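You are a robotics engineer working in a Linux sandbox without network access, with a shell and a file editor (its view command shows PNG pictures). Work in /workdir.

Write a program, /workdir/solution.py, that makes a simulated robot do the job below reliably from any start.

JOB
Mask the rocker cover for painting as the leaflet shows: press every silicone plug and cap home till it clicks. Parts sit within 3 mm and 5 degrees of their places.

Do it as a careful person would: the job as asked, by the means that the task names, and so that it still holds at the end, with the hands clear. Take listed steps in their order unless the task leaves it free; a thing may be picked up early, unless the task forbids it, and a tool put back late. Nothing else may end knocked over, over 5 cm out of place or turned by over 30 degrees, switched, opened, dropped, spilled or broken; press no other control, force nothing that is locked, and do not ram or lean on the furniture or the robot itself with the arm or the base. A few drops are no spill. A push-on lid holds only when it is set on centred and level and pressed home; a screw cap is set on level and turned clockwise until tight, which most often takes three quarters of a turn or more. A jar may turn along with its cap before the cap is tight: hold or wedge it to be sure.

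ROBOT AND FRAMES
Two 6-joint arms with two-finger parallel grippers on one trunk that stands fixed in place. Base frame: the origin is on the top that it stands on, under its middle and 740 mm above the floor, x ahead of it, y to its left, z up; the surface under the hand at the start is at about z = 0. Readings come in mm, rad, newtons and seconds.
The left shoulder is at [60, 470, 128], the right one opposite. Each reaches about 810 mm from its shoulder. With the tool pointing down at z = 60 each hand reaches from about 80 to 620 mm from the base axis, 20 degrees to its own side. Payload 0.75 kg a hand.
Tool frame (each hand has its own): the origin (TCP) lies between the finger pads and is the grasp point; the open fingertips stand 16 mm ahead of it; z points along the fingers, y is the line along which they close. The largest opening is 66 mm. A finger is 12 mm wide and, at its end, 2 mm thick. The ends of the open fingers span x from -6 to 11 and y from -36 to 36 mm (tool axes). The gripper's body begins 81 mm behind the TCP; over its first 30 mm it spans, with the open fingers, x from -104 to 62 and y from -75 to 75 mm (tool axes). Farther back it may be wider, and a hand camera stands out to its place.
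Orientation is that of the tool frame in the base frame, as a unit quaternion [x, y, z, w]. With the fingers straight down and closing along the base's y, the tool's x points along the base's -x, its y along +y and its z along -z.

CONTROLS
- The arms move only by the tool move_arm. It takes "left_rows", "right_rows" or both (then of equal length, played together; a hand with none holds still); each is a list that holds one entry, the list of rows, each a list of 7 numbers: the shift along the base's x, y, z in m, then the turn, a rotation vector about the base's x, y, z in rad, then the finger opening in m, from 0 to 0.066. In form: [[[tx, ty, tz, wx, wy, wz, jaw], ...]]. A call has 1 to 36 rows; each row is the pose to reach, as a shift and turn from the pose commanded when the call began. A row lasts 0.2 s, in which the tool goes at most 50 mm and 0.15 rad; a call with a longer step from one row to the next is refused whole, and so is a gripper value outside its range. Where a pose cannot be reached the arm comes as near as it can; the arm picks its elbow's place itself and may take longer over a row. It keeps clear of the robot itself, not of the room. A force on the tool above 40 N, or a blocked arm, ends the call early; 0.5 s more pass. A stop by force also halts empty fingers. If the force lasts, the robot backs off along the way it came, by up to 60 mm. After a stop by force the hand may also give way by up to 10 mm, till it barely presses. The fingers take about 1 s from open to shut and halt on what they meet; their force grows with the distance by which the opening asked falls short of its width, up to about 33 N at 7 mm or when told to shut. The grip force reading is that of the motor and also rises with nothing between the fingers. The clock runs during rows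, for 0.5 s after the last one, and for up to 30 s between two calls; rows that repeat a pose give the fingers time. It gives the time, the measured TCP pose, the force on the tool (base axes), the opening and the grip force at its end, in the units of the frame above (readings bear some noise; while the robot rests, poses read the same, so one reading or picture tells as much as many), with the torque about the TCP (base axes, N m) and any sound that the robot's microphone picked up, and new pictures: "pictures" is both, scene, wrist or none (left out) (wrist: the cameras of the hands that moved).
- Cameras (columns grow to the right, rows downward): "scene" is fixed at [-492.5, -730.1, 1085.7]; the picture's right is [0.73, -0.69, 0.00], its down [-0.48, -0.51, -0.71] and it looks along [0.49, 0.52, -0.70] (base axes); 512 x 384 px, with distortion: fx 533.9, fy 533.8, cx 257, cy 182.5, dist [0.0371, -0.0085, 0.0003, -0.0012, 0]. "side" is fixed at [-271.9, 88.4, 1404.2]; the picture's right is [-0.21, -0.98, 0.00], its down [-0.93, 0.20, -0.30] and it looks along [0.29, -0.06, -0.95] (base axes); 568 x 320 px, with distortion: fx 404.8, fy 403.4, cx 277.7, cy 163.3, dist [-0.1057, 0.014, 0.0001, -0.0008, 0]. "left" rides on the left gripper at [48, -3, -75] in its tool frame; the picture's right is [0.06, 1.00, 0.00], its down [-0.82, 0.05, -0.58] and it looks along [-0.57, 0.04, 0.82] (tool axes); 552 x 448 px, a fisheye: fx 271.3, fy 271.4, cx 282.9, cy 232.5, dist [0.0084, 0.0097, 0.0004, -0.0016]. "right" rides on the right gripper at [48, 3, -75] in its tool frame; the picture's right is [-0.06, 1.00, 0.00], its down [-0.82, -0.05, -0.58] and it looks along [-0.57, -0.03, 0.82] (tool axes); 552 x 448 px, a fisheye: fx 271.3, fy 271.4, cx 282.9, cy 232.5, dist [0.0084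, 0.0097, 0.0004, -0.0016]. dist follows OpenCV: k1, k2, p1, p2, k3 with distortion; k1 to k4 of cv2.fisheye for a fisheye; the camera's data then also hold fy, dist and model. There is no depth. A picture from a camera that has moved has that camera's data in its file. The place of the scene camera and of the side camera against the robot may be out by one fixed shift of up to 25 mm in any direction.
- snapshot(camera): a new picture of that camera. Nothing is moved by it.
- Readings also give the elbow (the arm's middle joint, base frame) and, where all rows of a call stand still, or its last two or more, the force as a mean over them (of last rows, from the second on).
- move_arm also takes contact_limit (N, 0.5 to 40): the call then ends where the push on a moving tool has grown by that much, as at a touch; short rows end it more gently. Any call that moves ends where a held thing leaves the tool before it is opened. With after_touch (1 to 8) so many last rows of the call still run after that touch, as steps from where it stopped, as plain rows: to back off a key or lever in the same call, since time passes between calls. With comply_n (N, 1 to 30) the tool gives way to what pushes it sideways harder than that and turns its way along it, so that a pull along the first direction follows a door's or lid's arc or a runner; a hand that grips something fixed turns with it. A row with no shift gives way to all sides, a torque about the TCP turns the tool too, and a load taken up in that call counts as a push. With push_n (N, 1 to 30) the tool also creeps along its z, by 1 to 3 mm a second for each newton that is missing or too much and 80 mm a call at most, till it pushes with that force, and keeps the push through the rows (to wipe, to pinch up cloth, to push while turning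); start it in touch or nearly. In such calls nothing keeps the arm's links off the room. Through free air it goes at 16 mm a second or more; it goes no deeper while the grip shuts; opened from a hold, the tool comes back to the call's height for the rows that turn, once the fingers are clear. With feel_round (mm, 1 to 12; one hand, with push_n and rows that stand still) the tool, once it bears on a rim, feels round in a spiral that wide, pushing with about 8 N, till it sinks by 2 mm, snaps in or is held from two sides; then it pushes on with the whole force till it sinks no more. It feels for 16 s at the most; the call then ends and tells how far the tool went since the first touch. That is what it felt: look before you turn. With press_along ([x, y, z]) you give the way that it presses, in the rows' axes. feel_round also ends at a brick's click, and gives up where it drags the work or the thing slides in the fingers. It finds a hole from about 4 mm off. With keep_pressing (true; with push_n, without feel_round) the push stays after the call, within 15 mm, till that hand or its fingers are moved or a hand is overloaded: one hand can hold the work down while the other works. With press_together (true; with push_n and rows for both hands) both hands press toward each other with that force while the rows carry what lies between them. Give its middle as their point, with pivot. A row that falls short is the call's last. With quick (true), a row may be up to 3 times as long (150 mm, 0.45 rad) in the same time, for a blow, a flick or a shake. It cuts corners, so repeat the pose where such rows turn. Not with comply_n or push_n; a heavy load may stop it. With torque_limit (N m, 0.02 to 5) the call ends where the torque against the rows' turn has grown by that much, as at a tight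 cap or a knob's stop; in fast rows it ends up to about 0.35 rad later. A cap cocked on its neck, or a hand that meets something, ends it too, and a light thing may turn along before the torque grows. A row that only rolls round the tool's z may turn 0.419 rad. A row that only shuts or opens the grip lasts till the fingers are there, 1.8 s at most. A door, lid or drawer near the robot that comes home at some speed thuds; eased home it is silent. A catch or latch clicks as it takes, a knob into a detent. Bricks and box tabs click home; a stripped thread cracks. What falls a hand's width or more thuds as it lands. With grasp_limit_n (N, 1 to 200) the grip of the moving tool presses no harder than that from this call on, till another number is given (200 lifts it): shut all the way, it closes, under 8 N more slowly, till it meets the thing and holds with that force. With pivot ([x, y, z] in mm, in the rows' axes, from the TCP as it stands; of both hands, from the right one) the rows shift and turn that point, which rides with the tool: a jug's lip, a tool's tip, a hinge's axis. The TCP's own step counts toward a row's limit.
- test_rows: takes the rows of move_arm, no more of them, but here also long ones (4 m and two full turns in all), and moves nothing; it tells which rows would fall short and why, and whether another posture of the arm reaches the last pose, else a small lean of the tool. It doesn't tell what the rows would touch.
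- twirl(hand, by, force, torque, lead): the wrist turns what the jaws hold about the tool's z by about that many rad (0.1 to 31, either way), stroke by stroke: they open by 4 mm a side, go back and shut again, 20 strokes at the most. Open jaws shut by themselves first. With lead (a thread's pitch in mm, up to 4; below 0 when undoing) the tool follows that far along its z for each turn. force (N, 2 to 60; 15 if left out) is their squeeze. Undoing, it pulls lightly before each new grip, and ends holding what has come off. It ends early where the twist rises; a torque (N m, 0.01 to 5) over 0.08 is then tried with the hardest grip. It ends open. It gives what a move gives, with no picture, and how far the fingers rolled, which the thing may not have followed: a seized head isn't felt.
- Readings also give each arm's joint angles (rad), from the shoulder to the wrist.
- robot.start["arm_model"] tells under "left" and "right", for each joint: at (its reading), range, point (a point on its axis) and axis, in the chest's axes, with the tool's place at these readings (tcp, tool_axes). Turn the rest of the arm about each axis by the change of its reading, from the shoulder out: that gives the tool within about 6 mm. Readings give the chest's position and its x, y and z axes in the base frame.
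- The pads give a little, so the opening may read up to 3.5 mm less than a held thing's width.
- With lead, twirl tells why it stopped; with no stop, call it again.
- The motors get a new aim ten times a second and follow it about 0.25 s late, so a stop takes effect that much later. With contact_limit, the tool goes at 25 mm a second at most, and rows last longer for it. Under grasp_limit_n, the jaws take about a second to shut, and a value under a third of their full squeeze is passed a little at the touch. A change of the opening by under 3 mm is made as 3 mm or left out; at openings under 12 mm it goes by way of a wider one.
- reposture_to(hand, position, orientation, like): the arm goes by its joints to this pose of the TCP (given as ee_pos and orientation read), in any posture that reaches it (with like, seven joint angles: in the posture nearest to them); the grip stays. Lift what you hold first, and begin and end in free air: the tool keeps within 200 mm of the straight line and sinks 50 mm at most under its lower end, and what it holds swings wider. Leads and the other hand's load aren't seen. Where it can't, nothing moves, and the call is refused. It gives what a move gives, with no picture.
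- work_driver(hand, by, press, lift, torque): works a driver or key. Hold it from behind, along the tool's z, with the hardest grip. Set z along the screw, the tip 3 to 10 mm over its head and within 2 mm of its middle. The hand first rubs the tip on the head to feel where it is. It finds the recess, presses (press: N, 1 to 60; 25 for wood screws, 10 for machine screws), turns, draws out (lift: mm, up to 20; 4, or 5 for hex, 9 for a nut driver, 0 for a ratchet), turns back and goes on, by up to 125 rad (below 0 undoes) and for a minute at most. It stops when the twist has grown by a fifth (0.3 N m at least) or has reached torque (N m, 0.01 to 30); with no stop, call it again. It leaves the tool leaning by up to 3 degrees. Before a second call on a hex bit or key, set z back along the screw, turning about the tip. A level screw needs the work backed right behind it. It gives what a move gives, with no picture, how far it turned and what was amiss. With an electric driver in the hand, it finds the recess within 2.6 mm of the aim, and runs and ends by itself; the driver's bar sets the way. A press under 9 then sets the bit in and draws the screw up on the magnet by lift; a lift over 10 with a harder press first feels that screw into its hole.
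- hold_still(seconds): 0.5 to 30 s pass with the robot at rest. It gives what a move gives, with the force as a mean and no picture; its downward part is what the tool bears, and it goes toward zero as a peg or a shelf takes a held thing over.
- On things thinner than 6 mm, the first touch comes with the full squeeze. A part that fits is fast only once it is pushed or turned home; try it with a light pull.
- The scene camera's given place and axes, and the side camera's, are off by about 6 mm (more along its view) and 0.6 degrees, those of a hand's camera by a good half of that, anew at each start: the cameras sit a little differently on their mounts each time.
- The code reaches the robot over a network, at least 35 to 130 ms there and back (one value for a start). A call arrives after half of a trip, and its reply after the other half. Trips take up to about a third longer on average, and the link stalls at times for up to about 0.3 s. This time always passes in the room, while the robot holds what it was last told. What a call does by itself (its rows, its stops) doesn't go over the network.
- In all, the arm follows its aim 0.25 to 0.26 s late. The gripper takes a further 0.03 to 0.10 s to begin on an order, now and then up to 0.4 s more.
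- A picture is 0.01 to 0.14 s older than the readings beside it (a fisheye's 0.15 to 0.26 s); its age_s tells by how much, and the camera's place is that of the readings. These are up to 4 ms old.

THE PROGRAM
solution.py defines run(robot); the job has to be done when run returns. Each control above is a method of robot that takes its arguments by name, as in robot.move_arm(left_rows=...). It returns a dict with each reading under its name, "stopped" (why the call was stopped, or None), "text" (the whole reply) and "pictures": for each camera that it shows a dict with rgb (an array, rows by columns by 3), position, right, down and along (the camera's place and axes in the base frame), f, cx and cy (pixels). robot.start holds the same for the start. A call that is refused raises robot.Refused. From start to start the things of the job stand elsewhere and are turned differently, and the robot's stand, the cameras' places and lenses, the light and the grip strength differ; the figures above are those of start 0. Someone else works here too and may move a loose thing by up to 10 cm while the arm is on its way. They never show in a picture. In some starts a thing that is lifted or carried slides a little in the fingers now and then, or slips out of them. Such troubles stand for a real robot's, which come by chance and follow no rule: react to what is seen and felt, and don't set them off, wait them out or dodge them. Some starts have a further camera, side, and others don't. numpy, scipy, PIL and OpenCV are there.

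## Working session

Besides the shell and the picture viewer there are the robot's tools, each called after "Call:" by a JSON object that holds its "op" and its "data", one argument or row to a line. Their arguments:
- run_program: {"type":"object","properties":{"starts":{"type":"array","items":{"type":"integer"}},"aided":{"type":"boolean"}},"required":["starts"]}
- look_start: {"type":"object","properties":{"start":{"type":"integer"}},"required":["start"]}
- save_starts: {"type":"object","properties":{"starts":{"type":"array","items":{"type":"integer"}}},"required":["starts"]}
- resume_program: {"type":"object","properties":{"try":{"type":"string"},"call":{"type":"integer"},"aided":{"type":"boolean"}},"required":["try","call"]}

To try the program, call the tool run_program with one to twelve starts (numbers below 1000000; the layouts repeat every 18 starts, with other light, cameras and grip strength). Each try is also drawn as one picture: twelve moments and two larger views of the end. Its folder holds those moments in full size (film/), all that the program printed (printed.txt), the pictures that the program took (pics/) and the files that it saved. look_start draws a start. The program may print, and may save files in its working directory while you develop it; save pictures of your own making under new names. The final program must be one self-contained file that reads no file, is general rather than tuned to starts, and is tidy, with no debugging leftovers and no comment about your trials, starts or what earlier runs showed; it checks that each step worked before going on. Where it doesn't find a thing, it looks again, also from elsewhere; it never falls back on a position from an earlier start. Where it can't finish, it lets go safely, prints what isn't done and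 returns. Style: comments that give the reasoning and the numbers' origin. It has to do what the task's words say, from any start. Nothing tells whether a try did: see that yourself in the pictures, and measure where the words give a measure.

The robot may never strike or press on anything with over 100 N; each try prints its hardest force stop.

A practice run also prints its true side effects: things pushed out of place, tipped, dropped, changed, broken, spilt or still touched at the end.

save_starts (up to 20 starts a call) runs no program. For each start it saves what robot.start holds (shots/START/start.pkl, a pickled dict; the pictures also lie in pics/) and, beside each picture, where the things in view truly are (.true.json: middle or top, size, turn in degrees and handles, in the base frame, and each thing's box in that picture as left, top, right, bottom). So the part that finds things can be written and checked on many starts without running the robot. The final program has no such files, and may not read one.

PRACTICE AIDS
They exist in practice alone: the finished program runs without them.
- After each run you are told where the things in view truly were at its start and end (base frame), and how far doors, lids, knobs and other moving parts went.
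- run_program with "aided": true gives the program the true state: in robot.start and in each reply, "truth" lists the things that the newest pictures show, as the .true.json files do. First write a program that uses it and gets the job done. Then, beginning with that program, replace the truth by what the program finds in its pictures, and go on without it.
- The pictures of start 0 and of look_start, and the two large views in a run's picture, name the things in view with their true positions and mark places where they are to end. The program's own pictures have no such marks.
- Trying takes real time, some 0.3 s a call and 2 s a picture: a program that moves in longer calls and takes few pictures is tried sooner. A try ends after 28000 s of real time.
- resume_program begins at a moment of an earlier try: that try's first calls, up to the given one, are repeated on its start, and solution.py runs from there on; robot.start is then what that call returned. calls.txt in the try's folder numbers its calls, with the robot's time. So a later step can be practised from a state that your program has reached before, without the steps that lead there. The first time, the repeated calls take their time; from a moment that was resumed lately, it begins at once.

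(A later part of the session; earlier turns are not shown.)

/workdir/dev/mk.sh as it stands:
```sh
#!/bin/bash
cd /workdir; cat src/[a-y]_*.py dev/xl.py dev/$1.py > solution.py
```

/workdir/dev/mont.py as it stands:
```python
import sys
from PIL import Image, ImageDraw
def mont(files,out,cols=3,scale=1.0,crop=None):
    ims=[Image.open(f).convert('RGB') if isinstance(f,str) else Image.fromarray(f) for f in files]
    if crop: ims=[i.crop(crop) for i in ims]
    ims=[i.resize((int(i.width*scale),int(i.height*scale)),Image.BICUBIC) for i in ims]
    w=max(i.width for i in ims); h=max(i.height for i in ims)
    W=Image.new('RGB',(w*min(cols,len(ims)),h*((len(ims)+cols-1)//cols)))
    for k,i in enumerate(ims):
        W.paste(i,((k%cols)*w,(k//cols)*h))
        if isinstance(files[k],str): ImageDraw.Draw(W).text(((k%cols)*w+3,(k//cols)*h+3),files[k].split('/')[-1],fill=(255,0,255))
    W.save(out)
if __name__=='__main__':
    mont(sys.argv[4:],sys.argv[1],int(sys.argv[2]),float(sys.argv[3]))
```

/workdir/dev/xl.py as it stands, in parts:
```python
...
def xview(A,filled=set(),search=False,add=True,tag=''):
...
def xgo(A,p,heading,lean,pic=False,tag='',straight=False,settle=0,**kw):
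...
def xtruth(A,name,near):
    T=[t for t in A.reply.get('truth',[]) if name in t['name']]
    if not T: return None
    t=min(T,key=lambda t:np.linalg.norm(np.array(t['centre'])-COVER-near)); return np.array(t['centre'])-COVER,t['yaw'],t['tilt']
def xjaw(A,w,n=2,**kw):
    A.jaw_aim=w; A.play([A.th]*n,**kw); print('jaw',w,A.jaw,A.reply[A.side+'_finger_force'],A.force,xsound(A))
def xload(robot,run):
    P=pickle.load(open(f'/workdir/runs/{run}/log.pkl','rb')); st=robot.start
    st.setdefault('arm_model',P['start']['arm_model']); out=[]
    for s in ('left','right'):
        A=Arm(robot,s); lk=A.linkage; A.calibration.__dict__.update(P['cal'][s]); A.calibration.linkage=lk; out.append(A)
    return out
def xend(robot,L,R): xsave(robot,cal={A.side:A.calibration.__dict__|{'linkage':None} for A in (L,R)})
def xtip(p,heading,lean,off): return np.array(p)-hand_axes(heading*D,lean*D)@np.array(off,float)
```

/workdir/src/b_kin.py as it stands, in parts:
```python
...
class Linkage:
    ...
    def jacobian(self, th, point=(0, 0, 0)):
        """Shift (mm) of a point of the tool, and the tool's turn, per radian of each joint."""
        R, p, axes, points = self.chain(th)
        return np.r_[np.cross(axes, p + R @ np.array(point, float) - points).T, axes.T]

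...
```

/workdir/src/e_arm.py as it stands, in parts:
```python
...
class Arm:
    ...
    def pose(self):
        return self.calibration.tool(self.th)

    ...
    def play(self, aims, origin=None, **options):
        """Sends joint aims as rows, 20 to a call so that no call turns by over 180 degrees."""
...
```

Call:
{"op": "resume_program", "data": {
  "try": "007_start7",
  "call": 18,
  "aided": true
}}

```text
start 7: the program ran to its end; ended at 90 s after 17 calls; force stops 0; side effects: mk cap6 is still touched; picture: runs/008_start7/film.png
truly, at the start (base frame, mm): yellow filler plug middle [162.0, 376.0, 16.0], turned -83.0 degrees; red well plug middle [386.0, 259.0, 12.0], turned 84.0 degrees; red well plug middle [279.0, 358.0, 28.0], turned -90.0 degrees; red well plug middle [269.0, 228.0, 14.0], turned 121.0 degrees; blue thread plug middle [336.0, 222.0, 6.0], turned 118.0 degrees; blue thread plug middle [240.0, 401.0, 14.0], turned 70.0 degrees; blue thread plug middle [291.0, 321.0, 18.0], turned 27.0 degrees; blue thread plug middle [181.0, 214.0, 6.0], turned 69.0 degrees; orange stub cap middle [288.0, -144.0, 13.0], turned 94.0 degrees; orange stub cap middle [232.0, -176.0, 21.0], turned -95.0 degrees; green stud cap middle [264.0, -281.0, 18.0], turned 12.0 degrees; green stud cap middle [233.0, -218.0, 18.0], turned -124.0 degrees; green stud cap middle [184.0, -274.0, 18.0], turned 90.0 degrees; green stud cap middle [363.0, -313.0, 6.0], turned 115.0 degrees; masking leaflet middle [530.0, -24.0, 133.0], turned -88.0 degrees; rocker cover middle [270.0, 40.0, 34.0], turned -90.0 degrees
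truly, at the end (base frame, mm): yellow filler plug middle [162.0, 376.0, 16.0], turned -83.0 degrees; red well plug middle [386.0, 259.0, 12.0], turned 84.0 degrees; red well plug middle [279.0, 358.0, 28.0], turned -90.0 degrees; red well plug middle [269.0, 228.0, 14.0], turned 121.0 degrees; blue thread plug middle [336.0, 222.0, 6.0], turned 118.0 degrees; blue thread plug middle [240.0, 401.0, 14.0], turned 70.0 degrees; blue thread plug middle [291.0, 321.0, 18.0], turned 27.0 degrees; blue thread plug middle [181.0, 214.0, 6.0], turned 69.0 degrees; orange stub cap middle [288.0, -144.0, 13.0], turned 94.0 degrees; orange stub cap middle [232.0, -176.0, 21.0], turned -95.0 degrees; green stud cap middle [264.0, -281.0, 18.0], turned 12.0 degrees; green stud cap middle [233.0, -218.0, 18.0], turned -124.0 degrees; green stud cap middle [184.0, -274.0, 18.0], turned 90.0 degrees; green stud cap middle [319.0, 6.0, 80.0], turned 70.0 degrees; rocker cover middle [270.0, 40.0, 34.0], turned -90.0 degrees; plug board middle [274.0, 320.0, 10.0], turned -90.0 degrees
1 -6.57 -1.28] F [8.3 3.7 0.5] w 66.1 None []
above right t 64.7 to [  93. -353.   76.] err [-1.96 -0.48 -0.18] [-0.21  0.37 -0.04] dth [ 0.88 -0.93  5.78  0.79  2.43  1.72] F [-0.8 -0.7 -1.2] w 66.1 None []
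view above no cover True None
near right t 66.9 to [ 106.49 -346.71   34.67] err [-0.04 -1.23 -1.03] [-0.22 -0.08 -0.05] dth [-1.19  0.33  3.5  -3.35 -3.38  1.72] F [ 1.3 -0.1 -1.3] w 30.0 None []
near right t 68.3 to [ 106.49 -346.71   34.67] err [0.8  0.28 0.91] [ 0.18 -0.07 -0.06] dth [-1.19 -0.67 -3.5   1.65  1.62 -1.28] F [ 1.  -0.3 -0.6] w 30.0 None []
near right t 69.7 to [ 106.49 -346.71   34.67] err [-0.66  0.32 -0.37] [-0.18  0.01 -0.05] dth [ 1.81  0.33  1.5  -0.35 -0.38  3.72] F [ 2.4 -0.1 -1.7] w 30.0 None []
view near no cover True None
at right t 71.7 to [ 106.49 -346.71   15.67] err [-0.9  -0.16  0.33] [0.23 0.13 0.38] dth [ 0.85 -2.85  4.3  -0.2  -1.12 -7.51] F [-1.1 -0.6 -0.4] w 30.0 None []
at right t 73.1 to [ 106.49 -346.71   15.67] err [0.57 0.22 0.31] [-0.01  0.09 -0.18] dth [-1.15  2.15 -4.7   1.8   3.88  1.49] F [1.5 0.5 0.1] w 30.0 None []
view at no cover True None
jaw 0 8.1 32.7 [ 1.9  0.6 -0.3] []
view shut no cover True None
(array([  93., -354.,    6.]), 111.0, 89)
lift right t 77.7 to [ 106.49 -346.71   94.67] err [ 2.04  1.45 -0.89] [-0.13  0.06  0.08] dth [  1.68  10.47 -14.31  -1.12   5.64   0.97] F [-0.8 -0.2 -2.1] w 8.1 None []
view lift no cover True None
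(array([  94., -352.,   84.]), 112.0, 89)
stud right t 83.4 to [ 43.03 -42.1  133.89] err [-0.31 -2.31 -5.34] [-0.23  0.12 -0.14] dth [ -1.07   3.13  13.4  -32.62  -9.49  34.22] F [ 0.2 -1.1 -3. ] w 8.1 None []
stud right t 84.8 to [ 43.03 -42.1  133.89] err [ 1.27  0.41 -0.36] [ 0.02 -0.26 -0.02] dth [ -1.07   3.13  -1.6  -17.62  -2.49  14.22] F [1.8 2.9 0.8] w 8.1 None []
view stud (183, 246) [-0.19 -0.05  0.16] [-0.7  -1.66 -0.74]
(array([ 50., -34., 117.]), 72.0, 1)
stud right t 86.9 to [ 43.03 -42.1   95.89] err [-1.47  1.03  0.19] [ 0.07 -0.06  0.51] dth [  1.27  -0.21   0.57   5.36  -6.03 -10.31] F [ 0.6  3.5 -1.3] w 10.9 None []
stud right t 88.2 to [ 43.03 -42.1   95.89] err [ 0.89 -0.69 -0.03] [ 0.12  0.14 -0.46] dth [ -0.73  -0.21   0.57 -14.64   2.97  21.69] F [ 1.3  2.1 -1.7] w 11.2 None []
stud right t 89.7 to [ 43.03 -42.1   95.89] err [-0.36  0.07  0.84] [0.15 0.12 0.09] dth [ -0.73  -2.21   0.57  16.36  -3.03 -15.31] F [ 1.4  3.1 -2.5] w 11.2 None []
view stud (146, 267) [-0.04 -0.17  0.15] [ 0.84 -0.27 -1.34]
(array([ 49., -34.,  80.]), 70.0, 1)
```

```bash
cd /workdir; ls runs/008_start7/pics; head -8 runs/008_start7/printed.txt; cat runs/008_start7/calls.txt | tail -18; python dev/mont.py v/a.png 3 0.8 $(ls runs/008_start7/pics/*right.png | tail -6)
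```

```text
032_right.json
032_right.png
036_right.json
036_right.png
038_right.json
038_right.png
040_right.json
040_right.png
041_right.json
041_right.png
045_right.json
045_right.png
049_right.json
049_right.png
above right t 60.5 to [  93. -353.   76.] err [-0.47 -1.31 -0.26] [0.04 0.48 0.28] dth [-2.12  2.07  0.78 -1.21  4.43 -8.28] F [1.3 0.2 1.8] w 66.1 None []
above right t 61.9 to [  93. -353.   76.] err [ 0.43  0.66 -1.65] [ 0.23 -0.11 -0.43] dth [-2.12  2.07  0.78  5.79 -6.57  3.72] F [ 3.6  1.4 -0.6] w 66.1 None []
above right t 63.3 to [  93. -353.   76.] err [-1.07 -1.1  -1.78] [-0.19 -0.01  0.21] dth [ 0.88 -0.93  8.78 -4.21 -6.57 -1.28] F [8.3 3.7 0.5] w 66.1 None []
above right t 64.7 to [  93. -353.   76.] err [-1.96 -0.48 -0.18] [-0.21  0.37 -0.04] dth [ 0.88 -0.93  5.78  0.79  2.43  1.72] F [-0.8 -0.7 -1.2] w 66.1 None []
view above no cover True None
near right t 66.9 to [ 106.49 -346.71   34.67] err [-0.04 -1.23 -1.03] [-0.22 -0.08 -0.05] dth [-1.19  0.33  3.5  -3.35 -3.38  1.72] F [ 1.3 -0.1 -1.3] w 30.0 None []
near right t 68.3 to [ 106.49 -346.71   34.67] err [0.8  0.28 0.91] [ 0.18 -0.07 -0.06] dth [-1.19 -0.67 -3.5   1.65  1.62 -1.28] F [ 1.  -0.3 -0.6] w 30.0 None []
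near right t 69.7 to [ 106.49 -346.71   34.67] err [-0.66  0.32 -0.37] [-0.18  0.01 -0.05] dth [ 1.81  0.33  1.5  -0.35 -0.38  3.72] F [ 2.4 -0.1 -1.7] w 30.0 None []
18 57.9 s move_arm
19 60.5 s move_arm
20 61.9 s move_arm
21 63.3 s move_arm
22 64.7 s move_arm
23 66.9 s move_arm
24 68.3 s move_arm
25 69.7 s move_arm
26 71.7 s move_arm
27 73.1 s move_arm
28 75.3 s move_arm
29 77.7 s move_arm
30 82.4 s move_arm
31 83.4 s move_arm
32 84.8 s move_arm
33 86.9 s move_arm
34 88.2 s move_arm
35 89.7 s move_arm
```

View /workdir/v/a.png

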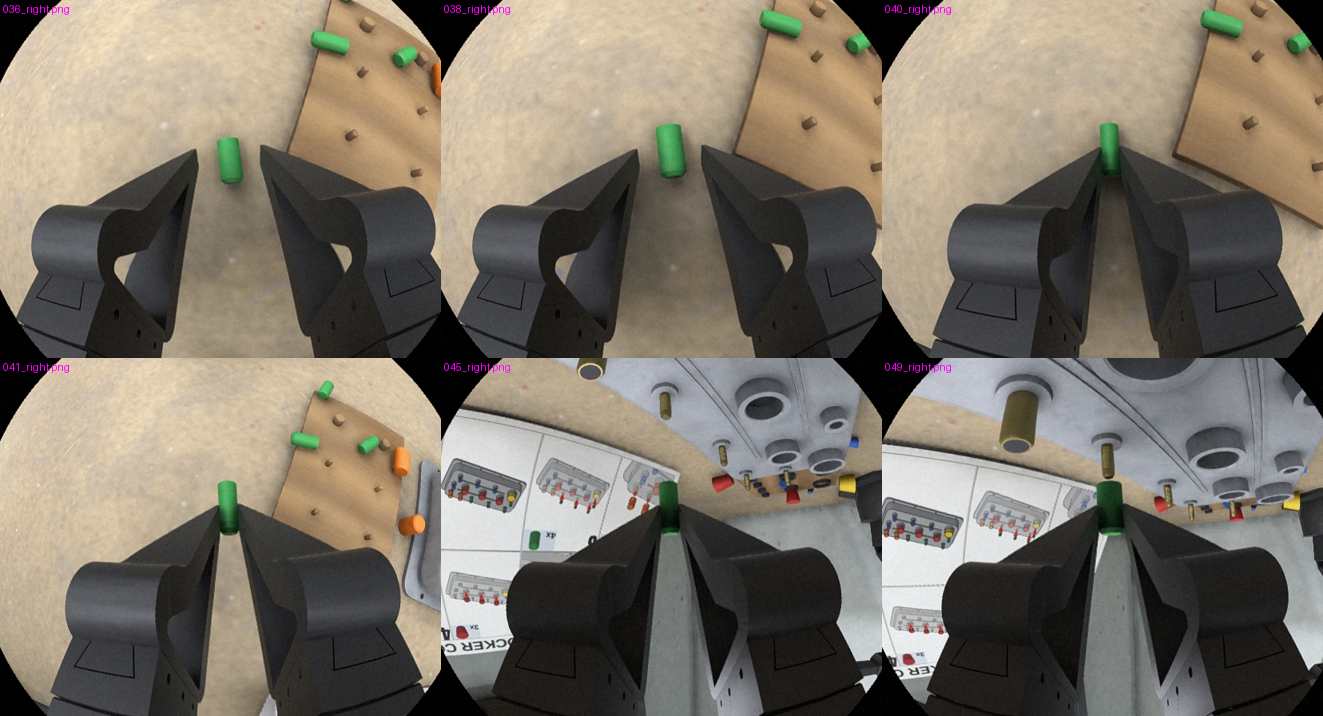

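```bash
cd /workdir; cat > dev/e7.py <<'EOF'
COVER=np.array([270.,40,0])
def run(robot):
    L,R=xload(robot,'008_start7'); R.jaw_aim=0
    try:
        s=np.array([48,-35,64.])
        for z in (18,15,12,9,6,3,0,-2,-4,-6):
            xgo(R,xtip(s+[-1,-1,z],55,50,[2,0,13]),55,50,pic=True,straight=True,tag='in',step=2); xview(R,add=False,tag='in'); print(xtruth(R,'green',s),R.reply['right_finger_force'])
        xjaw(R,25,4,pictures='wrist'); print(xtruth(R,'green',s))
    finally:
        xend(robot,L,R)
EOF
dev/mk.sh e7
```

```text
(no output)
```

Call:
{"op": "resume_program", "data": {
  "try": "008_start7",
  "call": 35,
  "aided": true
}}

```text
start 7: the program ran to its end; ended at 111 s after 11 calls; force stops 0; side effects: none; picture: runs/009_start7/film.png
truly, at the start (base frame, mm): yellow filler plug middle [162.0, 376.0, 16.0], turned -83.0 degrees; red well plug middle [386.0, 259.0, 12.0], turned 84.0 degrees; red well plug middle [279.0, 358.0, 28.0], turned -90.0 degrees; red well plug middle [269.0, 228.0, 14.0], turned 121.0 degrees; blue thread plug middle [336.0, 222.0, 6.0], turned 118.0 degrees; blue thread plug middle [240.0, 401.0, 14.0], turned 70.0 degrees; blue thread plug middle [291.0, 321.0, 18.0], turned 27.0 degrees; blue thread plug middle [181.0, 214.0, 6.0], turned 69.0 degrees; orange stub cap middle [288.0, -144.0, 13.0], turned 94.0 degrees; orange stub cap middle [232.0, -176.0, 21.0], turned -95.0 degrees; green stud cap middle [264.0, -281.0, 18.0], turned 12.0 degrees; green stud cap middle [233.0, -218.0, 18.0], turned -124.0 degrees; green stud cap middle [184.0, -274.0, 18.0], turned 90.0 degrees; green stud cap middle [363.0, -313.0, 6.0], turned 115.0 degrees; masking leaflet middle [530.0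, -24.0, 133.0], turned -88.0 degrees; rocker cover middle [270.0, 40.0, 34.0], turned -90.0 degrees
truly, at the end (base frame, mm): yellow filler plug middle [162.0, 376.0, 16.0], turned -83.0 degrees; red well plug middle [386.0, 259.0, 12.0], turned 84.0 degrees; red well plug middle [279.0, 358.0, 28.0], turned -90.0 degrees; red well plug middle [269.0, 228.0, 15.0], turned 121.0 degrees; blue thread plug middle [336.0, 224.0, 6.0], turned 116.0 degrees; blue thread plug middle [240.0, 401.0, 14.0], turned 70.0 degrees; blue thread plug middle [291.0, 321.0, 18.0], turned 27.0 degrees; blue thread plug middle [181.0, 215.0, 6.0], turned 70.0 degrees; orange stub cap middle [288.0, -144.0, 13.0], turned 94.0 degrees; orange stub cap middle [232.0, -176.0, 21.0], turned -95.0 degrees; green stud cap middle [264.0, -281.0, 18.0], turned 12.0 degrees; green stud cap middle [233.0, -218.0, 18.0], turned -124.0 degrees; green stud cap middle [184.0, -274.0, 18.0], turned 90.0 degrees; green stud cap middle [319.0, 7.0, 59.0], turned 73.0 degrees; rocker cover middle [271.0, 42.0, 34.0], turned -90.0 degrees; plug board middle [274.0, 320.0, 10.0], turned -90.0 degrees
  91.89] err [-0.51 -0.1   1.29] [-0.14 -0.22  0.17] dth [  1.47  -3.34  -0.02  15.99   3.16 -20.69] F [ 1.7  1.  -0.8] w 10.9 None []
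view in (135, 252) [-0.22 -0.04  0.08] [ 0.79 -0.55 -0.63]
(array([ 49., -35.,  76.]), 72.0, 1) 33.1
in right t 93.3 to [ 42.03 -43.1   88.89] err [-0.33 -0.85 -0.96] [-0.22  0.1   0.06] dth [ -0.55  -0.37   1.99  20.17  -0.04 -21.42] F [-0.9 -1.3 -1.5] w 10.9 None []
view in no cover True (106, 225)
(array([ 48., -35.,  72.]), 72.0, 1) 32.5
in right t 95.0 to [ 42.03 -43.1   85.89] err [0.09 0.29 0.21] [ 0.22  0.19 -0.42] dth [  1.44   0.53  -0.9  -13.36   3.24  22.56] F [ 0.4 -2.4 -2.1] w 10.9 None []
view in (103, 204) [-0.61 -0.13  0.37] [ 0.21 -0.69 -0.72]
(array([ 49., -34.,  70.]), 72.0, 1) 32.7
in right t 96.7 to [ 42.03 -43.1   82.89] err [-0.24  0.55 -0.3 ] [-0.04 -0.09  0.34] dth [-0.57  1.36 -0.7  -2.97 -4.07 -2.38] F [-0.5  2.3 -1.3] w 10.9 None []
view in no cover True (71, 184)
(array([ 49., -34.,  66.]), 72.0, 0) 33.0
in right t 98.3 to [ 42.03 -43.1   79.89] err [ 0.24 -0.54 -0.49] [-0.01 -0.13  0.01] dth [ -0.59   0.12   2.6  -31.14   0.02  29.24] F [-0.7  0.1 -0.7] w 10.9 None []
view in no cover True (74, 187)
(array([ 49., -35.,  64.]), 72.0, 0) 32.9
in right t 100.0 to [ 42.03 -43.1   76.89] err [-0.62 -0.37 -0.12] [-0.26  0.    0.05] dth [  1.4   -1.2    0.    39.51   2.47 -40.95] F [-0.7 -3.2 -0.4] w 11.2 None []
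view in no cover True (70, 175)
(array([ 48., -35.,  61.]), 72.0, 0) 33.4
in right t 101.8 to [ 42.03 -43.1   73.89] err [0.75 0.69 2.84] [ 0.43  0.02 -0.23] dth [-0.61 -3.59 -2.5   1.25  0.28  3.77] F [-2.2 -3.   1. ] w 11.2 None []
view in no cover True (61, 169)
(array([ 49., -34.,  61.]), 72.0, 0) 32.4
in right t 103.8 to [ 42.03 -43.1   71.89] err [0.13 1.16 4.41] [ 0.29 -0.29  0.35] dth [ -0.62  -6.89  -3.11  21.61  -3.55 -27.95] F [-0.8 -2.7  3.8] w 11.2 None []
view in no cover True (55, 169)
(array([ 49., -34.,  60.]), 73.0, 1) 33.6
in right t 105.8 to [ 42.03 -43.1   69.89] err [0.84 0.99 5.93] [ 0.49 -0.49 -0.13] dth [ 1.37 -9.22 -2.68  5.86  5.32 -6.56] F [-0.7 -3.5  5. ] w 11.2 None ['heard: snap']
view in no cover True (65, 169)
(array([ 49., -34.,  59.]), 73.0, 0) 32.9
in right t 108.0 to [ 42.03 -43.1   67.89] err [0.8  1.27 7.13] [ 0.97 -0.36 -0.06] dth [ -0.64 -11.58  -0.2  -50.26  -0.09  52.19] F [-3.7 -7.2  8.2] w 11.2 None []
view in no cover True (67, 170)
(array([ 49., -33.,  59.]), 73.0, 0) 33.4
jaw 25 25.2 0.1 [-0.5  0.5  0.9] []
(array([ 49., -33.,  59.]), 73.0, 0)
```

```bash
cd /workdir; cat runs/009_start7/printed.txt | cut -c1-220
```

```text
in right t 91.5 to [ 42.03 -43.1   91.89] err [-0.51 -0.1   1.29] [-0.14 -0.22  0.17] dth [  1.47  -3.34  -0.02  15.99   3.16 -20.69] F [ 1.7  1.  -0.8] w 10.9 None []
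view in (135, 252) [-0.22 -0.04  0.08] [ 0.79 -0.55 -0.63]
(array([ 49., -35.,  76.]), 72.0, 1) 33.1
in right t 93.3 to [ 42.03 -43.1   88.89] err [-0.33 -0.85 -0.96] [-0.22  0.1   0.06] dth [ -0.55  -0.37   1.99  20.17  -0.04 -21.42] F [-0.9 -1.3 -1.5] w 10.9 None []
view in no cover True (106, 225)
(array([ 48., -35.,  72.]), 72.0, 1) 32.5
in right t 95.0 to [ 42.03 -43.1   85.89] err [0.09 0.29 0.21] [ 0.22  0.19 -0.42] dth [  1.44   0.53  -0.9  -13.36   3.24  22.56] F [ 0.4 -2.4 -2.1] w 10.9 None []
view in (103, 204) [-0.61 -0.13  0.37] [ 0.21 -0.69 -0.72]
(array([ 49., -34.,  70.]), 72.0, 1) 32.7
in right t 96.7 to [ 42.03 -43.1   82.89] err [-0.24  0.55 -0.3 ] [-0.04 -0.09  0.34] dth [-0.57  1.36 -0.7  -2.97 -4.07 -2.38] F [-0.5  2.3 -1.3] w 10.9 None []
view in no cover True (71, 184)
(array([ 49., -34.,  66.]), 72.0, 0) 33.0
in right t 98.3 to [ 42.03 -43.1   79.89] err [ 0.24 -0.54 -0.49] [-0.01 -0.13  0.01] dth [ -0.59   0.12   2.6  -31.14   0.02  29.24] F [-0.7  0.1 -0.7] w 10.9 None []
view in no cover True (74, 187)
(array([ 49., -35.,  64.]), 72.0, 0) 32.9
in right t 100.0 to [ 42.03 -43.1   76.89] err [-0.62 -0.37 -0.12] [-0.26  0.    0.05] dth [  1.4   -1.2    0.    39.51   2.47 -40.95] F [-0.7 -3.2 -0.4] w 11.2 None []
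view in no cover True (70, 175)
(array([ 48., -35.,  61.]), 72.0, 0) 33.4
in right t 101.8 to [ 42.03 -43.1   73.89] err [0.75 0.69 2.84] [ 0.43  0.02 -0.23] dth [-0.61 -3.59 -2.5   1.25  0.28  3.77] F [-2.2 -3.   1. ] w 11.2 None []
view in no cover True (61, 169)
(array([ 49., -34.,  61.]), 72.0, 0) 32.4
in right t 103.8 to [ 42.03 -43.1   71.89] err [0.13 1.16 4.41] [ 0.29 -0.29  0.35] dth [ -0.62  -6.89  -3.11  21.61  -3.55 -27.95] F [-0.8 -2.7  3.8] w 11.2 None []
view in no cover True (55, 169)
(array([ 49., -34.,  60.]), 73.0, 1) 33.6
in right t 105.8 to [ 42.03 -43.1   69.89] err [0.84 0.99 5.93] [ 0.49 -0.49 -0.13] dth [ 1.37 -9.22 -2.68  5.86  5.32 -6.56] F [-0.7 -3.5  5. ] w 11.2 None ['heard: snap']
view in no cover True (65, 169)
(array([ 49., -34.,  59.]), 73.0, 0) 32.9
in right t 108.0 to [ 42.03 -43.1   67.89] err [0.8  1.27 7.13] [ 0.97 -0.36 -0.06] dth [ -0.64 -11.58  -0.2  -50.26  -0.09  52.19] F [-3.7 -7.2  8.2] w 11.2 None []
view in no cover True (67, 170)
(array([ 49., -33.,  59.]), 73.0, 0) 33.4
jaw 25 25.2 0.1 [-0.5  0.5  0.9] []
(array([ 49., -33.,  59.]), 73.0, 0)
```

```bash
cd /workdir; cat > dev/e8.py <<'EOF'
COVER=np.array([270.,40,0])
def run(robot):
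    L,R=xload(robot,'007_start7'); rec=[]
    rng=np.random.default_rng(0)
    try:
        for p,h,l in (([130,-400,0],15,0),([200,-420,0],10,40)):
            R.jaw_aim=0
            xgo(R,xtip(np.array(p)+[0,0,40],h,l,[2,0,17]),h,l,settle=1,tag='a')
            xgo(R,xtip(np.array(p)+[0,0,2],h,l,[2,0,17]),h,l,settle=1,straight=True,step=8,tag='b')
            aim=R.th.copy(); K=np.array([43,110,227,10.4,37,10.4]); J=R.linkage.jacobian(R.th,[2,0,17]); base=aim+J[:3].T@[0,0,-18]/1000/K+np.linalg.solve(J,[0,0,-4,0,0,0])
            def to(a,n=3,tag=''):
                nonlocal aim
                R.play([aim+(a-aim)*k/n for k in range(1,n+1)]+[a]*4,origin=aim); aim=a
                rec.append((aim.copy(),R.th.copy(),np.array(R.reply['right_mean force']),np.array(R.reply['right_wrist_torque']),tag))
                print(tag,(aim-R.th)*1e3,rec[-1][2],rec[-1][3],R.pose()[1]+R.pose()[0]@[2,0,17],R.reply['stopped'])
            a0=aim.copy(); to(a0,1,'zero')
            for k in (0.3,0.6,1): to(a0+(base-a0)*k,3,'load')
            for j,amp in enumerate((0.03,0.03,0.012,0.06,0.03,0.05)):
                for s in (1,-1): to(base+s*amp*np.eye(6)[j],2,'j%d'%j)
            to(a0,4,'back')
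            xgo(R,xtip(np.array(p)+[0,0,40],h,l,[2,0,17]),h,l,settle=1,tag='a')
    finally:
        pickle.dump(rec,open('rec.pkl','wb'))
EOF
dev/mk.sh e8
```

```text
(no output)
```

Call:
{"op": "resume_program", "data": {
  "try": "007_start7",
  "call": 18
}}

```text
start 7: the program crashed; ended at 76 s after 10 calls; force stops 1, the hardest at 42 N; side effects: none; picture: runs/010_start7/film.png
truly, at the start (base frame, mm): yellow filler plug middle [162.0, 376.0, 16.0], turned -83.0 degrees; red well plug middle [386.0, 259.0, 12.0], turned 84.0 degrees; red well plug middle [279.0, 358.0, 28.0], turned -90.0 degrees; red well plug middle [269.0, 228.0, 14.0], turned 121.0 degrees; blue thread plug middle [336.0, 222.0, 6.0], turned 118.0 degrees; blue thread plug middle [240.0, 401.0, 14.0], turned 70.0 degrees; blue thread plug middle [291.0, 321.0, 18.0], turned 27.0 degrees; blue thread plug middle [181.0, 214.0, 6.0], turned 69.0 degrees; orange stub cap middle [288.0, -144.0, 13.0], turned 94.0 degrees; orange stub cap middle [232.0, -176.0, 21.0], turned -95.0 degrees; green stud cap middle [264.0, -281.0, 18.0], turned 12.0 degrees; green stud cap middle [233.0, -218.0, 18.0], turned -124.0 degrees; green stud cap middle [184.0, -274.0, 18.0], turned 90.0 degrees; green stud cap middle [363.0, -313.0, 6.0], turned 115.0 degrees; masking leaflet middle [530.0, -24.0, 133.0], turned -88.0 degrees; rocker cover middle [270.0, 40.0, 34.0], turned -90.0 degrees
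truly, at the end (base frame, mm): yellow filler plug middle [162.0, 376.0, 16.0], turned -83.0 degrees; red well plug middle [386.0, 259.0, 12.0], turned 84.0 degrees; red well plug middle [279.0, 358.0, 28.0], turned -90.0 degrees; red well plug middle [269.0, 228.0, 14.0], turned 121.0 degrees; blue thread plug middle [336.0, 222.0, 6.0], turned 118.0 degrees; blue thread plug middle [240.0, 401.0, 14.0], turned 70.0 degrees; blue thread plug middle [291.0, 321.0, 18.0], turned 27.0 degrees; blue thread plug middle [181.0, 214.0, 6.0], turned 69.0 degrees; orange stub cap middle [288.0, -144.0, 13.0], turned 94.0 degrees; orange stub cap middle [232.0, -176.0, 21.0], turned -95.0 degrees; green stud cap middle [264.0, -281.0, 18.0], turned 12.0 degrees; green stud cap middle [233.0, -218.0, 18.0], turned -124.0 degrees; green stud cap middle [184.0, -274.0, 18.0], turned 90.0 degrees; green stud cap middle [363.0, -313.0, 6.0], turned 115.0 degrees; cap board middle [269.0, -225.0, 11.0], turned -90.0 degrees; plug board middle [274.0, 320.0, 10.0], turned -90.0 degrees
a right t 60.5 to [ 131.93 -399.48   57.  ] err [-2.59 -1.72 -2.77] [-0.08  0.75  0.23] dth [-3.78  3.76  5.62  2.95  3.51 -9.29] F [5.  2.1 0.2] w 0.0 None []
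a right t 61.9 to [ 131.93 -399.48   57.  ] err [1.75 1.42 1.62] [ 0.14 -0.74  0.21] dth [ 3.22 -4.24 -0.38 -2.05 -8.49  0.71] F [5.9 1.3 0.1] w 0.0 None []
b right t 64.1 to [ 131.93 -399.48   19.  ] err [-3.55 -1.44 -1.98] [-0.03  0.38 -0.44] dth [-1.71 -2.39 12.22  2.02 -3.28  4.66] F [-0.3 -0.3  0.3] w 0.0 None []
b right t 65.7 to [ 131.93 -399.48   19.  ] err [-1.28  0.13 -1.26] [-0.25  0.5   0.57] dth [ 2.29  4.61 -1.78 -1.98  6.72 -6.34] F [-5.  -1.4 -2.7] w 0.0 None []
zero [ 2.  0.  2. -2.  0.  0.] [-3.09 -0.4  -1.61] [-0.14  0.13  0.06] [ 129.46 -400.07    1.22] None
load [ 2.   19.95  6.59 -1.89  0.28  0.01] [0.59 0.46 3.23] [ 0.  -0.1  0. ] [ 129.73 -399.99    0.74] None
load [ 2.   38.9  11.17 -3.79 -2.43  2.02] [-1.35  0.04 19.38] [-0.14  0.24  0.02] [ 129.15 -399.82   -0.08] None
load [ 2.   65.5  18.95  0.36 -6.72 -1.96] [ 0.02  0.36 36.22] [ 0.06  0.08 -0.05] [ 129.38 -400.45   -0.31] None
j0 [25.   65.5  18.95 12.36 -6.72 -4.96] [-2.79 -9.88 31.07] [ 0.1  -0.26 -0.13] [ 129.26 -399.99   -0.3 ] None
Traceback (most recent call last):
  File "solution.py", line 673, in run
    for s in (1,-1): to(base+s*amp*np.eye(6)[j],2,'j%d'%j)
                     ~~^^^^^^^^^^^^^^^^^^^^^^^^^^^^^^^^^^^
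  File "solution.py", line 668, in to
    rec.append((aim.copy(),R.th.copy(),np.array(R.reply['right_mean force']),np.array(R.reply['right_wrist_torque']),tag))
                                                ~~~~~~~^^^^^^^^^^^^^^^^^^^^
KeyError: 'right_mean force'
```

```bash
cd /workdir; cat runs/010_start7/printed.txt | cut -c1-220
```

```text
a right t 60.5 to [ 131.93 -399.48   57.  ] err [-2.59 -1.72 -2.77] [-0.08  0.75  0.23] dth [-3.78  3.76  5.62  2.95  3.51 -9.29] F [5.  2.1 0.2] w 0.0 None []
a right t 61.9 to [ 131.93 -399.48   57.  ] err [1.75 1.42 1.62] [ 0.14 -0.74  0.21] dth [ 3.22 -4.24 -0.38 -2.05 -8.49  0.71] F [5.9 1.3 0.1] w 0.0 None []
b right t 64.1 to [ 131.93 -399.48   19.  ] err [-3.55 -1.44 -1.98] [-0.03  0.38 -0.44] dth [-1.71 -2.39 12.22  2.02 -3.28  4.66] F [-0.3 -0.3  0.3] w 0.0 None []
b right t 65.7 to [ 131.93 -399.48   19.  ] err [-1.28  0.13 -1.26] [-0.25  0.5   0.57] dth [ 2.29  4.61 -1.78 -1.98  6.72 -6.34] F [-5.  -1.4 -2.7] w 0.0 None []
zero [ 2.  0.  2. -2.  0.  0.] [-3.09 -0.4  -1.61] [-0.14  0.13  0.06] [ 129.46 -400.07    1.22] None
load [ 2.   19.95  6.59 -1.89  0.28  0.01] [0.59 0.46 3.23] [ 0.  -0.1  0. ] [ 129.73 -399.99    0.74] None
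load [ 2.   38.9  11.17 -3.79 -2.43  2.02] [-1.35  0.04 19.38] [-0.14  0.24  0.02] [ 129.15 -399.82   -0.08] None
load [ 2.   65.5  18.95  0.36 -6.72 -1.96] [ 0.02  0.36 36.22] [ 0.06  0.08 -0.05] [ 129.38 -400.45   -0.31] None
j0 [25.   65.5  18.95 12.36 -6.72 -4.96] [-2.79 -9.88 31.07] [ 0.1  -0.26 -0.13] [ 129.26 -399.99   -0.3 ] None
Traceback (most recent call last):
  File "solution.py", line 673, in run
    for s in (1,-1): to(base+s*amp*np.eye(6)[j],2,'j%d'%j)
                     ~~^^^^^^^^^^^^^^^^^^^^^^^^^^^^^^^^^^^
  File "solution.py", line 668, in to
    rec.append((aim.copy(),R.th.copy(),np.array(R.reply['right_mean force']),np.array(R.reply['right_wrist_torque']),tag))
                                                ~~~~~~~^^^^^^^^^^^^^^^^^^^^
KeyError: 'right_mean force'
```

```bash
cd /workdir; sed -i 's/\[0,0,-18\]/[0,0,-11]/; s/(0.03,0.03,0.012,0.06,0.03,0.05)/(0.015,0.012,0.008,0.04,0.02,0.03)/; s/R.reply\[.right_mean force.\]/R.reply.get("right_mean force",R.force)/' dev/e8.py; dev/mk.sh e8
```

```text
(no output)
```

Call:
{"op": "resume_program", "data": {
  "try": "007_start7",
  "call": 18
}}

```text
start 7: the program ran to its end; ended at 142 s after 46 calls; force stops 1, the hardest at 42 N; side effects: none; picture: runs/011_start7/film.png
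truly, at the start (base frame, mm): yellow filler plug middle [162.0, 376.0, 16.0], turned -83.0 degrees; red well plug middle [386.0, 259.0, 12.0], turned 84.0 degrees; red well plug middle [279.0, 358.0, 28.0], turned -90.0 degrees; red well plug middle [269.0, 228.0, 14.0], turned 121.0 degrees; blue thread plug middle [336.0, 222.0, 6.0], turned 118.0 degrees; blue thread plug middle [240.0, 401.0, 14.0], turned 70.0 degrees; blue thread plug middle [291.0, 321.0, 18.0], turned 27.0 degrees; blue thread plug middle [181.0, 214.0, 6.0], turned 69.0 degrees; orange stub cap middle [288.0, -144.0, 13.0], turned 94.0 degrees; orange stub cap middle [232.0, -176.0, 21.0], turned -95.0 degrees; green stud cap middle [264.0, -281.0, 18.0], turned 12.0 degrees; green stud cap middle [233.0, -218.0, 18.0], turned -124.0 degrees; green stud cap middle [184.0, -274.0, 18.0], turned 90.0 degrees; green stud cap middle [363.0, -313.0, 6.0], turned 115.0 degrees; masking leaflet middle [530.0, -24.0, 133.0], turned -88.0 degrees; rocker cover middle [270.0, 40.0, 34.0], turned -90.0 degrees
truly, at the end (base frame, mm): yellow filler plug middle [162.0, 376.0, 16.0], turned -83.0 degrees; red well plug middle [386.0, 259.0, 12.0], turned 84.0 degrees; red well plug middle [279.0, 358.0, 28.0], turned -90.0 degrees; red well plug middle [269.0, 228.0, 14.0], turned 121.0 degrees; blue thread plug middle [336.0, 222.0, 6.0], turned 118.0 degrees; blue thread plug middle [240.0, 401.0, 14.0], turned 70.0 degrees; blue thread plug middle [291.0, 321.0, 18.0], turned 27.0 degrees; blue thread plug middle [181.0, 214.0, 6.0], turned 69.0 degrees; orange stub cap middle [288.0, -144.0, 13.0], turned 94.0 degrees; orange stub cap middle [232.0, -176.0, 21.0], turned -95.0 degrees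; green stud cap middle [264.0, -281.0, 18.0], turned 12.0 degrees; green stud cap middle [233.0, -218.0, 18.0], turned -124.0 degrees; green stud cap middle [184.0, -274.0, 18.0], turned 90.0 degrees; green stud cap middle [363.0, -313.0, 6.0], turned 115.0 degrees; plug board middle [274.0, 320.0, 10.0], turned -90.0 degrees; cap board middle [269.0, -225.0, 11.0], turned -90.0 degrees
] [ 198.07 -422.39    5.16] None
load [  2.    31.79  10.48  34.34 -16.37 -35.97] [-21.42 -12.32  31.62] [-0.01 -0.08 -0.09] [ 198.75 -422.09    5.73] stopped in row 5 (right hand): the force on the tool passed its limit at 42 N (the readings are from after the stop); the commanded pose is now the measured one
load [  4.    53.64  17.47  25.57 -22.95 -20.95] [2.77 0.98 5.18] [ 0.04 -0.44 -0.1 ] [ 198.46 -422.42    5.43] None
j0 [ 13.    53.64  19.47 -51.43 -22.95  56.05] [ 3.45 -5.22  7.72] [-0.04 -0.02 -0.04] [ 198.57 -421.07    5.73] None
j0 [-17.    54.64  19.47 -79.43 -22.95  75.05] [1.97 4.24 5.89] [ 0.08 -0.23  0.04] [ 198.6  -421.49    6.02] None
j1 [  2.    66.64  17.47  -2.43 -22.95   7.05] [-0.62 -1.3  13.15] [0.02 0.13 0.11] [ 198.35 -422.05    5.74] None
j1 [  2.    42.64  17.47  -4.43 -18.95   7.05] [5.61 0.74 2.76] [ 0.04  0.01 -0.03] [ 197.68 -421.88    5.21] None
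j2 [  0.    54.64  22.47   0.57 -25.95  -1.95] [9.94 0.2  7.44] [ 0.07  0.09 -0.01] [ 197.49 -421.58    5.2 ] None
j2 [  0.    54.64   7.47 -30.43 -23.95  29.05] [-5.9  -2.27  8.97] [-0.02 -0.2  -0.13] [ 197.49 -421.92    5.13] None
j3 [  0.    54.64  15.47  -9.43 -23.95  12.05] [-0.32 -2.12 10.49] [0.04 0.16 0.03] [ 197.43 -422.17    5.04] None
j3 [  0.    54.64  15.47 -51.43 -22.95  47.05] [-0.95 -0.84  7.83] [ 0.05 -0.28 -0.11] [ 197.38 -421.62    5.08] None
j4 [  0.    54.64  10.47  19.57 -17.95 -19.95] [-5.08 -2.16 13.37] [0.08 0.4  0.04] [ 197.94 -422.15    5.61] None
j4 [  2.    56.64  17.47 -41.43 -35.95  42.05] [5.91 0.89 5.46] [-0.05 -0.51 -0.05] [ 197.34 -422.24    5.52] None
j5 [  2.    56.64  14.47   2.57 -22.95   2.05] [-0.5  -2.42 11.6 ] [0.06 0.3  0.02] [ 197.4  -422.12    5.66] None
j5 [  2.    56.64  14.47  16.57 -22.95 -19.95] [-1.62 -1.38 10.3 ] [ 0.04 -0.15 -0.11] [ 197.44 -421.99    5.71] None
back [  2.   9.   5.  39. -14. -38.] [-0.03  2.38 -4.74] [0.07 0.27 0.01] [ 203.72 -422.77   12.91] None
a right t 140.0 to [ 190.75 -421.63   54.31] err [ 5.05 -2.02  3.67] [-0.64 -2.3  -0.05] dth [   0.07    0.81    5.07 -627.47  -19.34  615.57] F [ 2.1  0.  -1.8] w 0.0 None ["right hand out of reach, approached as far as the arm can: row 2 (row 2: the arm can't take that pose from this posture; short by 5.0 mm and 0.017 rad)", 'stops so far: 1, the hardest at 42 N']
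a right t 141.5 to [ 190.75 -421.63   54.31] err [3.71 1.25 9.05] [ 0.6  -0.91 -0.29] dth [  0.07 -15.19 -11.93  70.53   7.66 -62.43] F [ 0.9  0.7 -1.7] w 0.0 None ['stops so far: 1, the hardest at 42 N']
```

```bash
cd /workdir; cat runs/011_start7/printed.txt | cut -c1-220
```

```text
a right t 60.5 to [ 131.93 -399.48   57.  ] err [-2.36 -1.43 -2.67] [-0.17  0.54  0.26] dth [-1.78  2.76  6.62 -0.05  0.51 -6.29] F [ 2.9  1.3 -0.5] w 0.0 None []
a right t 61.9 to [ 131.93 -399.48   57.  ] err [0.08 1.39 0.53] [ 0.19 -0.12 -0.12] dth [ 2.22 -1.24 -0.38  2.95 -1.49  2.71] F [4.5 1.5 0.1] w 0.0 None []
b right t 64.1 to [ 131.93 -399.48   19.  ] err [-3.04 -3.06 -1.98] [-0.2   0.33  0.05] dth [-4.71 -2.39 12.22 -1.98 -3.28 -4.34] F [-4.9 -2.3 -2.6] w 0.0 None []
b right t 65.5 to [ 131.93 -399.48   19.  ] err [-0.5   1.85  0.44] [ 0.03 -0.08  0.26] dth [ 5.29 -1.39  0.22  0.02 -0.28  0.66] F [-1.3  0.5 -1.2] w 0.0 None []
zero [0. 0. 0. 0. 0. 0.] [-1.58  0.17 -0.71] [-0.1   0.11  0.01] [ 129.53 -398.15    2.43] None
load [ 0.   13.22  4.56 -2.02 -1.14  0.  ] [-0.66  0.54  1.65] [-0.04 -0.15  0.04] [ 130.04 -397.62    2.43] None
load [ 0.   19.43  9.12 -2.04 -1.28  0.  ] [-0.63  0.96  6.28] [-0.02 -0.02  0.02] [ 130.03 -397.63   -0.1 ] None
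load [ 0.   37.05 15.2  -2.07 -6.8   0.  ] [-0.48  1.15 16.65] [-0.02  0.13  0.04] [ 130.03 -397.63   -0.1 ] None
j0 [13.   37.05 15.2   2.93 -6.8  -5.  ] [-2.73 -4.64 17.68] [ 0.09 -0.11 -0.1 ] [ 130.07 -397.74   -0.1 ] None
j0 [-15.    37.05  15.2   -2.07  -6.8   -4.  ] [-1.95  4.07 20.1 ] [-0.08  0.17  0.18] [ 130.03 -397.62   -0.1 ] None
j1 [ 0.   49.05 15.2  -2.07 -6.8  -4.  ] [ 0.86  0.61 28.42] [-0.05  0.44 -0.05] [ 130.03 -397.62   -0.1 ] None
j1 [ 2.   25.05 15.2  -2.07 -6.8  -4.  ] [-0.55  0.84 16.32] [-0.01  0.28 -0.05] [ 130.26 -398.3    -0.1 ] None
j2 [ 0.   38.05 20.2  -2.07 -3.8  -4.  ] [ 4.43  2.76 23.97] [-0.04  0.44 -0.08] [ 129.62 -397.75   -0.43] None
j2 [ 2.   37.05  7.2  -2.07 -6.8  -4.  ] [-9.3  -2.89 17.22] [-0.03 -0.15  0.01] [ 130.26 -398.3    -0.1 ] None
j3 [12.   37.05 15.2  15.93 -6.8   2.  ] [ 0.54 -4.79 21.44] [-0.3   0.26  0.14] [ 130.27 -398.18   -0.06] None
j3 [ -9.    37.05  15.2  -21.07  -6.8   -5.  ] [-2.2   5.78 19.03] [ 0.15  0.28 -0.23] [ 130.16 -397.9    -0.07] None
j4 [-4.   37.05 15.2   6.93 13.2   3.  ] [ 5.21  2.71 15.74] [-0.05 -0.05  0.17] [ 130.07 -397.71   -0.09] None
j4 [  0.    37.05  14.2    1.93 -24.8    3.  ] [-4.91 -1.31 28.17] [-0.15  0.68  0.09] [ 130.27 -398.27   -0.33] None
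j5 [ 0.   37.05 14.2   1.93 -4.8   9.  ] [-0.95  0.47 22.08] [-0.12  0.3   0.13] [ 130.26 -398.22   -0.33] None
j5 [  0.    37.05  14.2    1.93  -4.8  -16.  ] [ 1.91  0.91 18.79] [-0.06  0.32 -0.09] [ 130.28 -398.29   -0.33] None
back [ 2. -7.  0.  2. -2.  2.] [-0.82 -0.31 -2.91] [-0.02  0.23 -0.04] [ 128.61 -399.56   -0.07] None
a right t 98.4 to [ 131.93 -399.48   57.  ] err [3.57 2.1  3.09] [ 0.46 -0.63 -0.4 ] dth [  0.22  -1.24 -10.38   4.95  -1.49   4.71] F [5.7 2.  0.8] w 0.0 None []
a right t 99.8 to [ 131.93 -399.48   57.  ] err [-1.5  -0.76 -1.2 ] [-0.2   0.29  0.15] dth [ 0.22  0.76  3.62 -2.05  1.51 -1.29] F [-1.   0.7 -1.8] w 0.0 None []
a right t 102.6 to [ 190.75 -421.63   54.31] err [ 1.66 -1.67  2.19] [ 0.18 -0.56 -0.32] dth [ -4.93  -3.19   0.07 -46.47  -6.34  47.57] F [ 3.5 -0.1 -0.6] w 0.0 None []
a right t 104.0 to [ 190.75 -421.63   54.31] err [-1.19  1.09 -3.52] [-0.1   0.57  0.29] dth [  2.07   7.81   0.07  39.53   0.66 -41.43] F [-0.7 -0.5 -2.5] w 0.0 None []
b right t 105.8 to [ 190.75 -421.63   16.31] err [-0.67  0.17 19.75] [ 0.27  0.41 -0.3 ] dth [    0.13   -62.33   -15.72  1342.74   -45.69 -1336.32] F [ 1.5 -0.1  1.3] w 0.0 None ["right hand out of reach, approached as 
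b right t 107.6 to [ 190.75 -421.63   16.31] err [-1.9  -2.45  3.51] [-0.28 -0.29  0.15] dth [ -4.87 -16.33   9.28  12.74  -2.69 -22.32] F [-17.2  -6.4  16.4] w 0.0 None []
zero [ 2.  0.  0.  2.  3. -2.] [-16.75  -5.91  15.52] [-0.08 -0.01 -0.14] [ 197.86 -423.09    5.18] None
load [  0.    15.39   5.24 -15.33  -7.18  12.02] [-15.73  -9.53  23.37] [-0.12  0.29  0.03] [ 198.07 -422.39    5.16] None
load [  2.    31.79  10.48  34.34 -16.37 -35.97] [-21.42 -12.32  31.62] [-0.01 -0.08 -0.09] [ 198.75 -422.09    5.73] stopped in row 5 (right hand): the force on the tool passed its limit at 42 N (the readings are from a
load [  4.    53.64  17.47  25.57 -22.95 -20.95] [2.77 0.98 5.18] [ 0.04 -0.44 -0.1 ] [ 198.46 -422.42    5.43] None
j0 [ 13.    53.64  19.47 -51.43 -22.95  56.05] [ 3.45 -5.22  7.72] [-0.04 -0.02 -0.04] [ 198.57 -421.07    5.73] None
j0 [-17.    54.64  19.47 -79.43 -22.95  75.05] [1.97 4.24 5.89] [ 0.08 -0.23  0.04] [ 198.6  -421.49    6.02] None
j1 [  2.    66.64  17.47  -2.43 -22.95   7.05] [-0.62 -1.3  13.15] [0.02 0.13 0.11] [ 198.35 -422.05    5.74] None
j1 [  2.    42.64  17.47  -4.43 -18.95   7.05] [5.61 0.74 2.76] [ 0.04  0.01 -0.03] [ 197.68 -421.88    5.21] None
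j2 [  0.    54.64  22.47   0.57 -25.95  -1.95] [9.94 0.2  7.44] [ 0.07  0.09 -0.01] [ 197.49 -421.58    5.2 ] None
j2 [  0.    54.64   7.47 -30.43 -23.95  29.05] [-5.9  -2.27  8.97] [-0.02 -0.2  -0.13] [ 197.49 -421.92    5.13] None
j3 [  0.    54.64  15.47  -9.43 -23.95  12.05] [-0.32 -2.12 10.49] [0.04 0.16 0.03] [ 197.43 -422.17    5.04] None
j3 [  0.    54.64  15.47 -51.43 -22.95  47.05] [-0.95 -0.84  7.83] [ 0.05 -0.28 -0.11] [ 197.38 -421.62    5.08] None
j4 [  0.    54.64  10.47  19.57 -17.95 -19.95] [-5.08 -2.16 13.37] [0.08 0.4  0.04] [ 197.94 -422.15    5.61] None
j4 [  2.    56.64  17.47 -41.43 -35.95  42.05] [5.91 0.89 5.46] [-0.05 -0.51 -0.05] [ 197.34 -422.24    5.52] None
j5 [  2.    56.64  14.47   2.57 -22.95   2.05] [-0.5  -2.42 11.6 ] [0.06 0.3  0.02] [ 197.4  -422.12    5.66] None
j5 [  2.    56.64  14.47  16.57 -22.95 -19.95] [-1.62 -1.38 10.3 ] [ 0.04 -0.15 -0.11] [ 197.44 -421.99    5.71] None
back [  2.   9.   5.  39. -14. -38.] [-0.03  2.38 -4.74] [0.07 0.27 0.01] [ 203.72 -422.77   12.91] None
a right t 140.0 to [ 190.75 -421.63   54.31] err [ 5.05 -2.02  3.67] [-0.64 -2.3  -0.05] dth [   0.07    0.81    5.07 -627.47  -19.34  615.57] F [ 2.1  0.  -1.8] w 0.0 None ["right hand out of reach, approached as far as
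a right t 141.5 to [ 190.75 -421.63   54.31] err [3.71 1.25 9.05] [ 0.6  -0.91 -0.29] dth [  0.07 -15.19 -11.93  70.53   7.66 -62.43] F [ 0.9  0.7 -1.7] w 0.0 None ['stops so far: 1, the hardest at 42 N']
```

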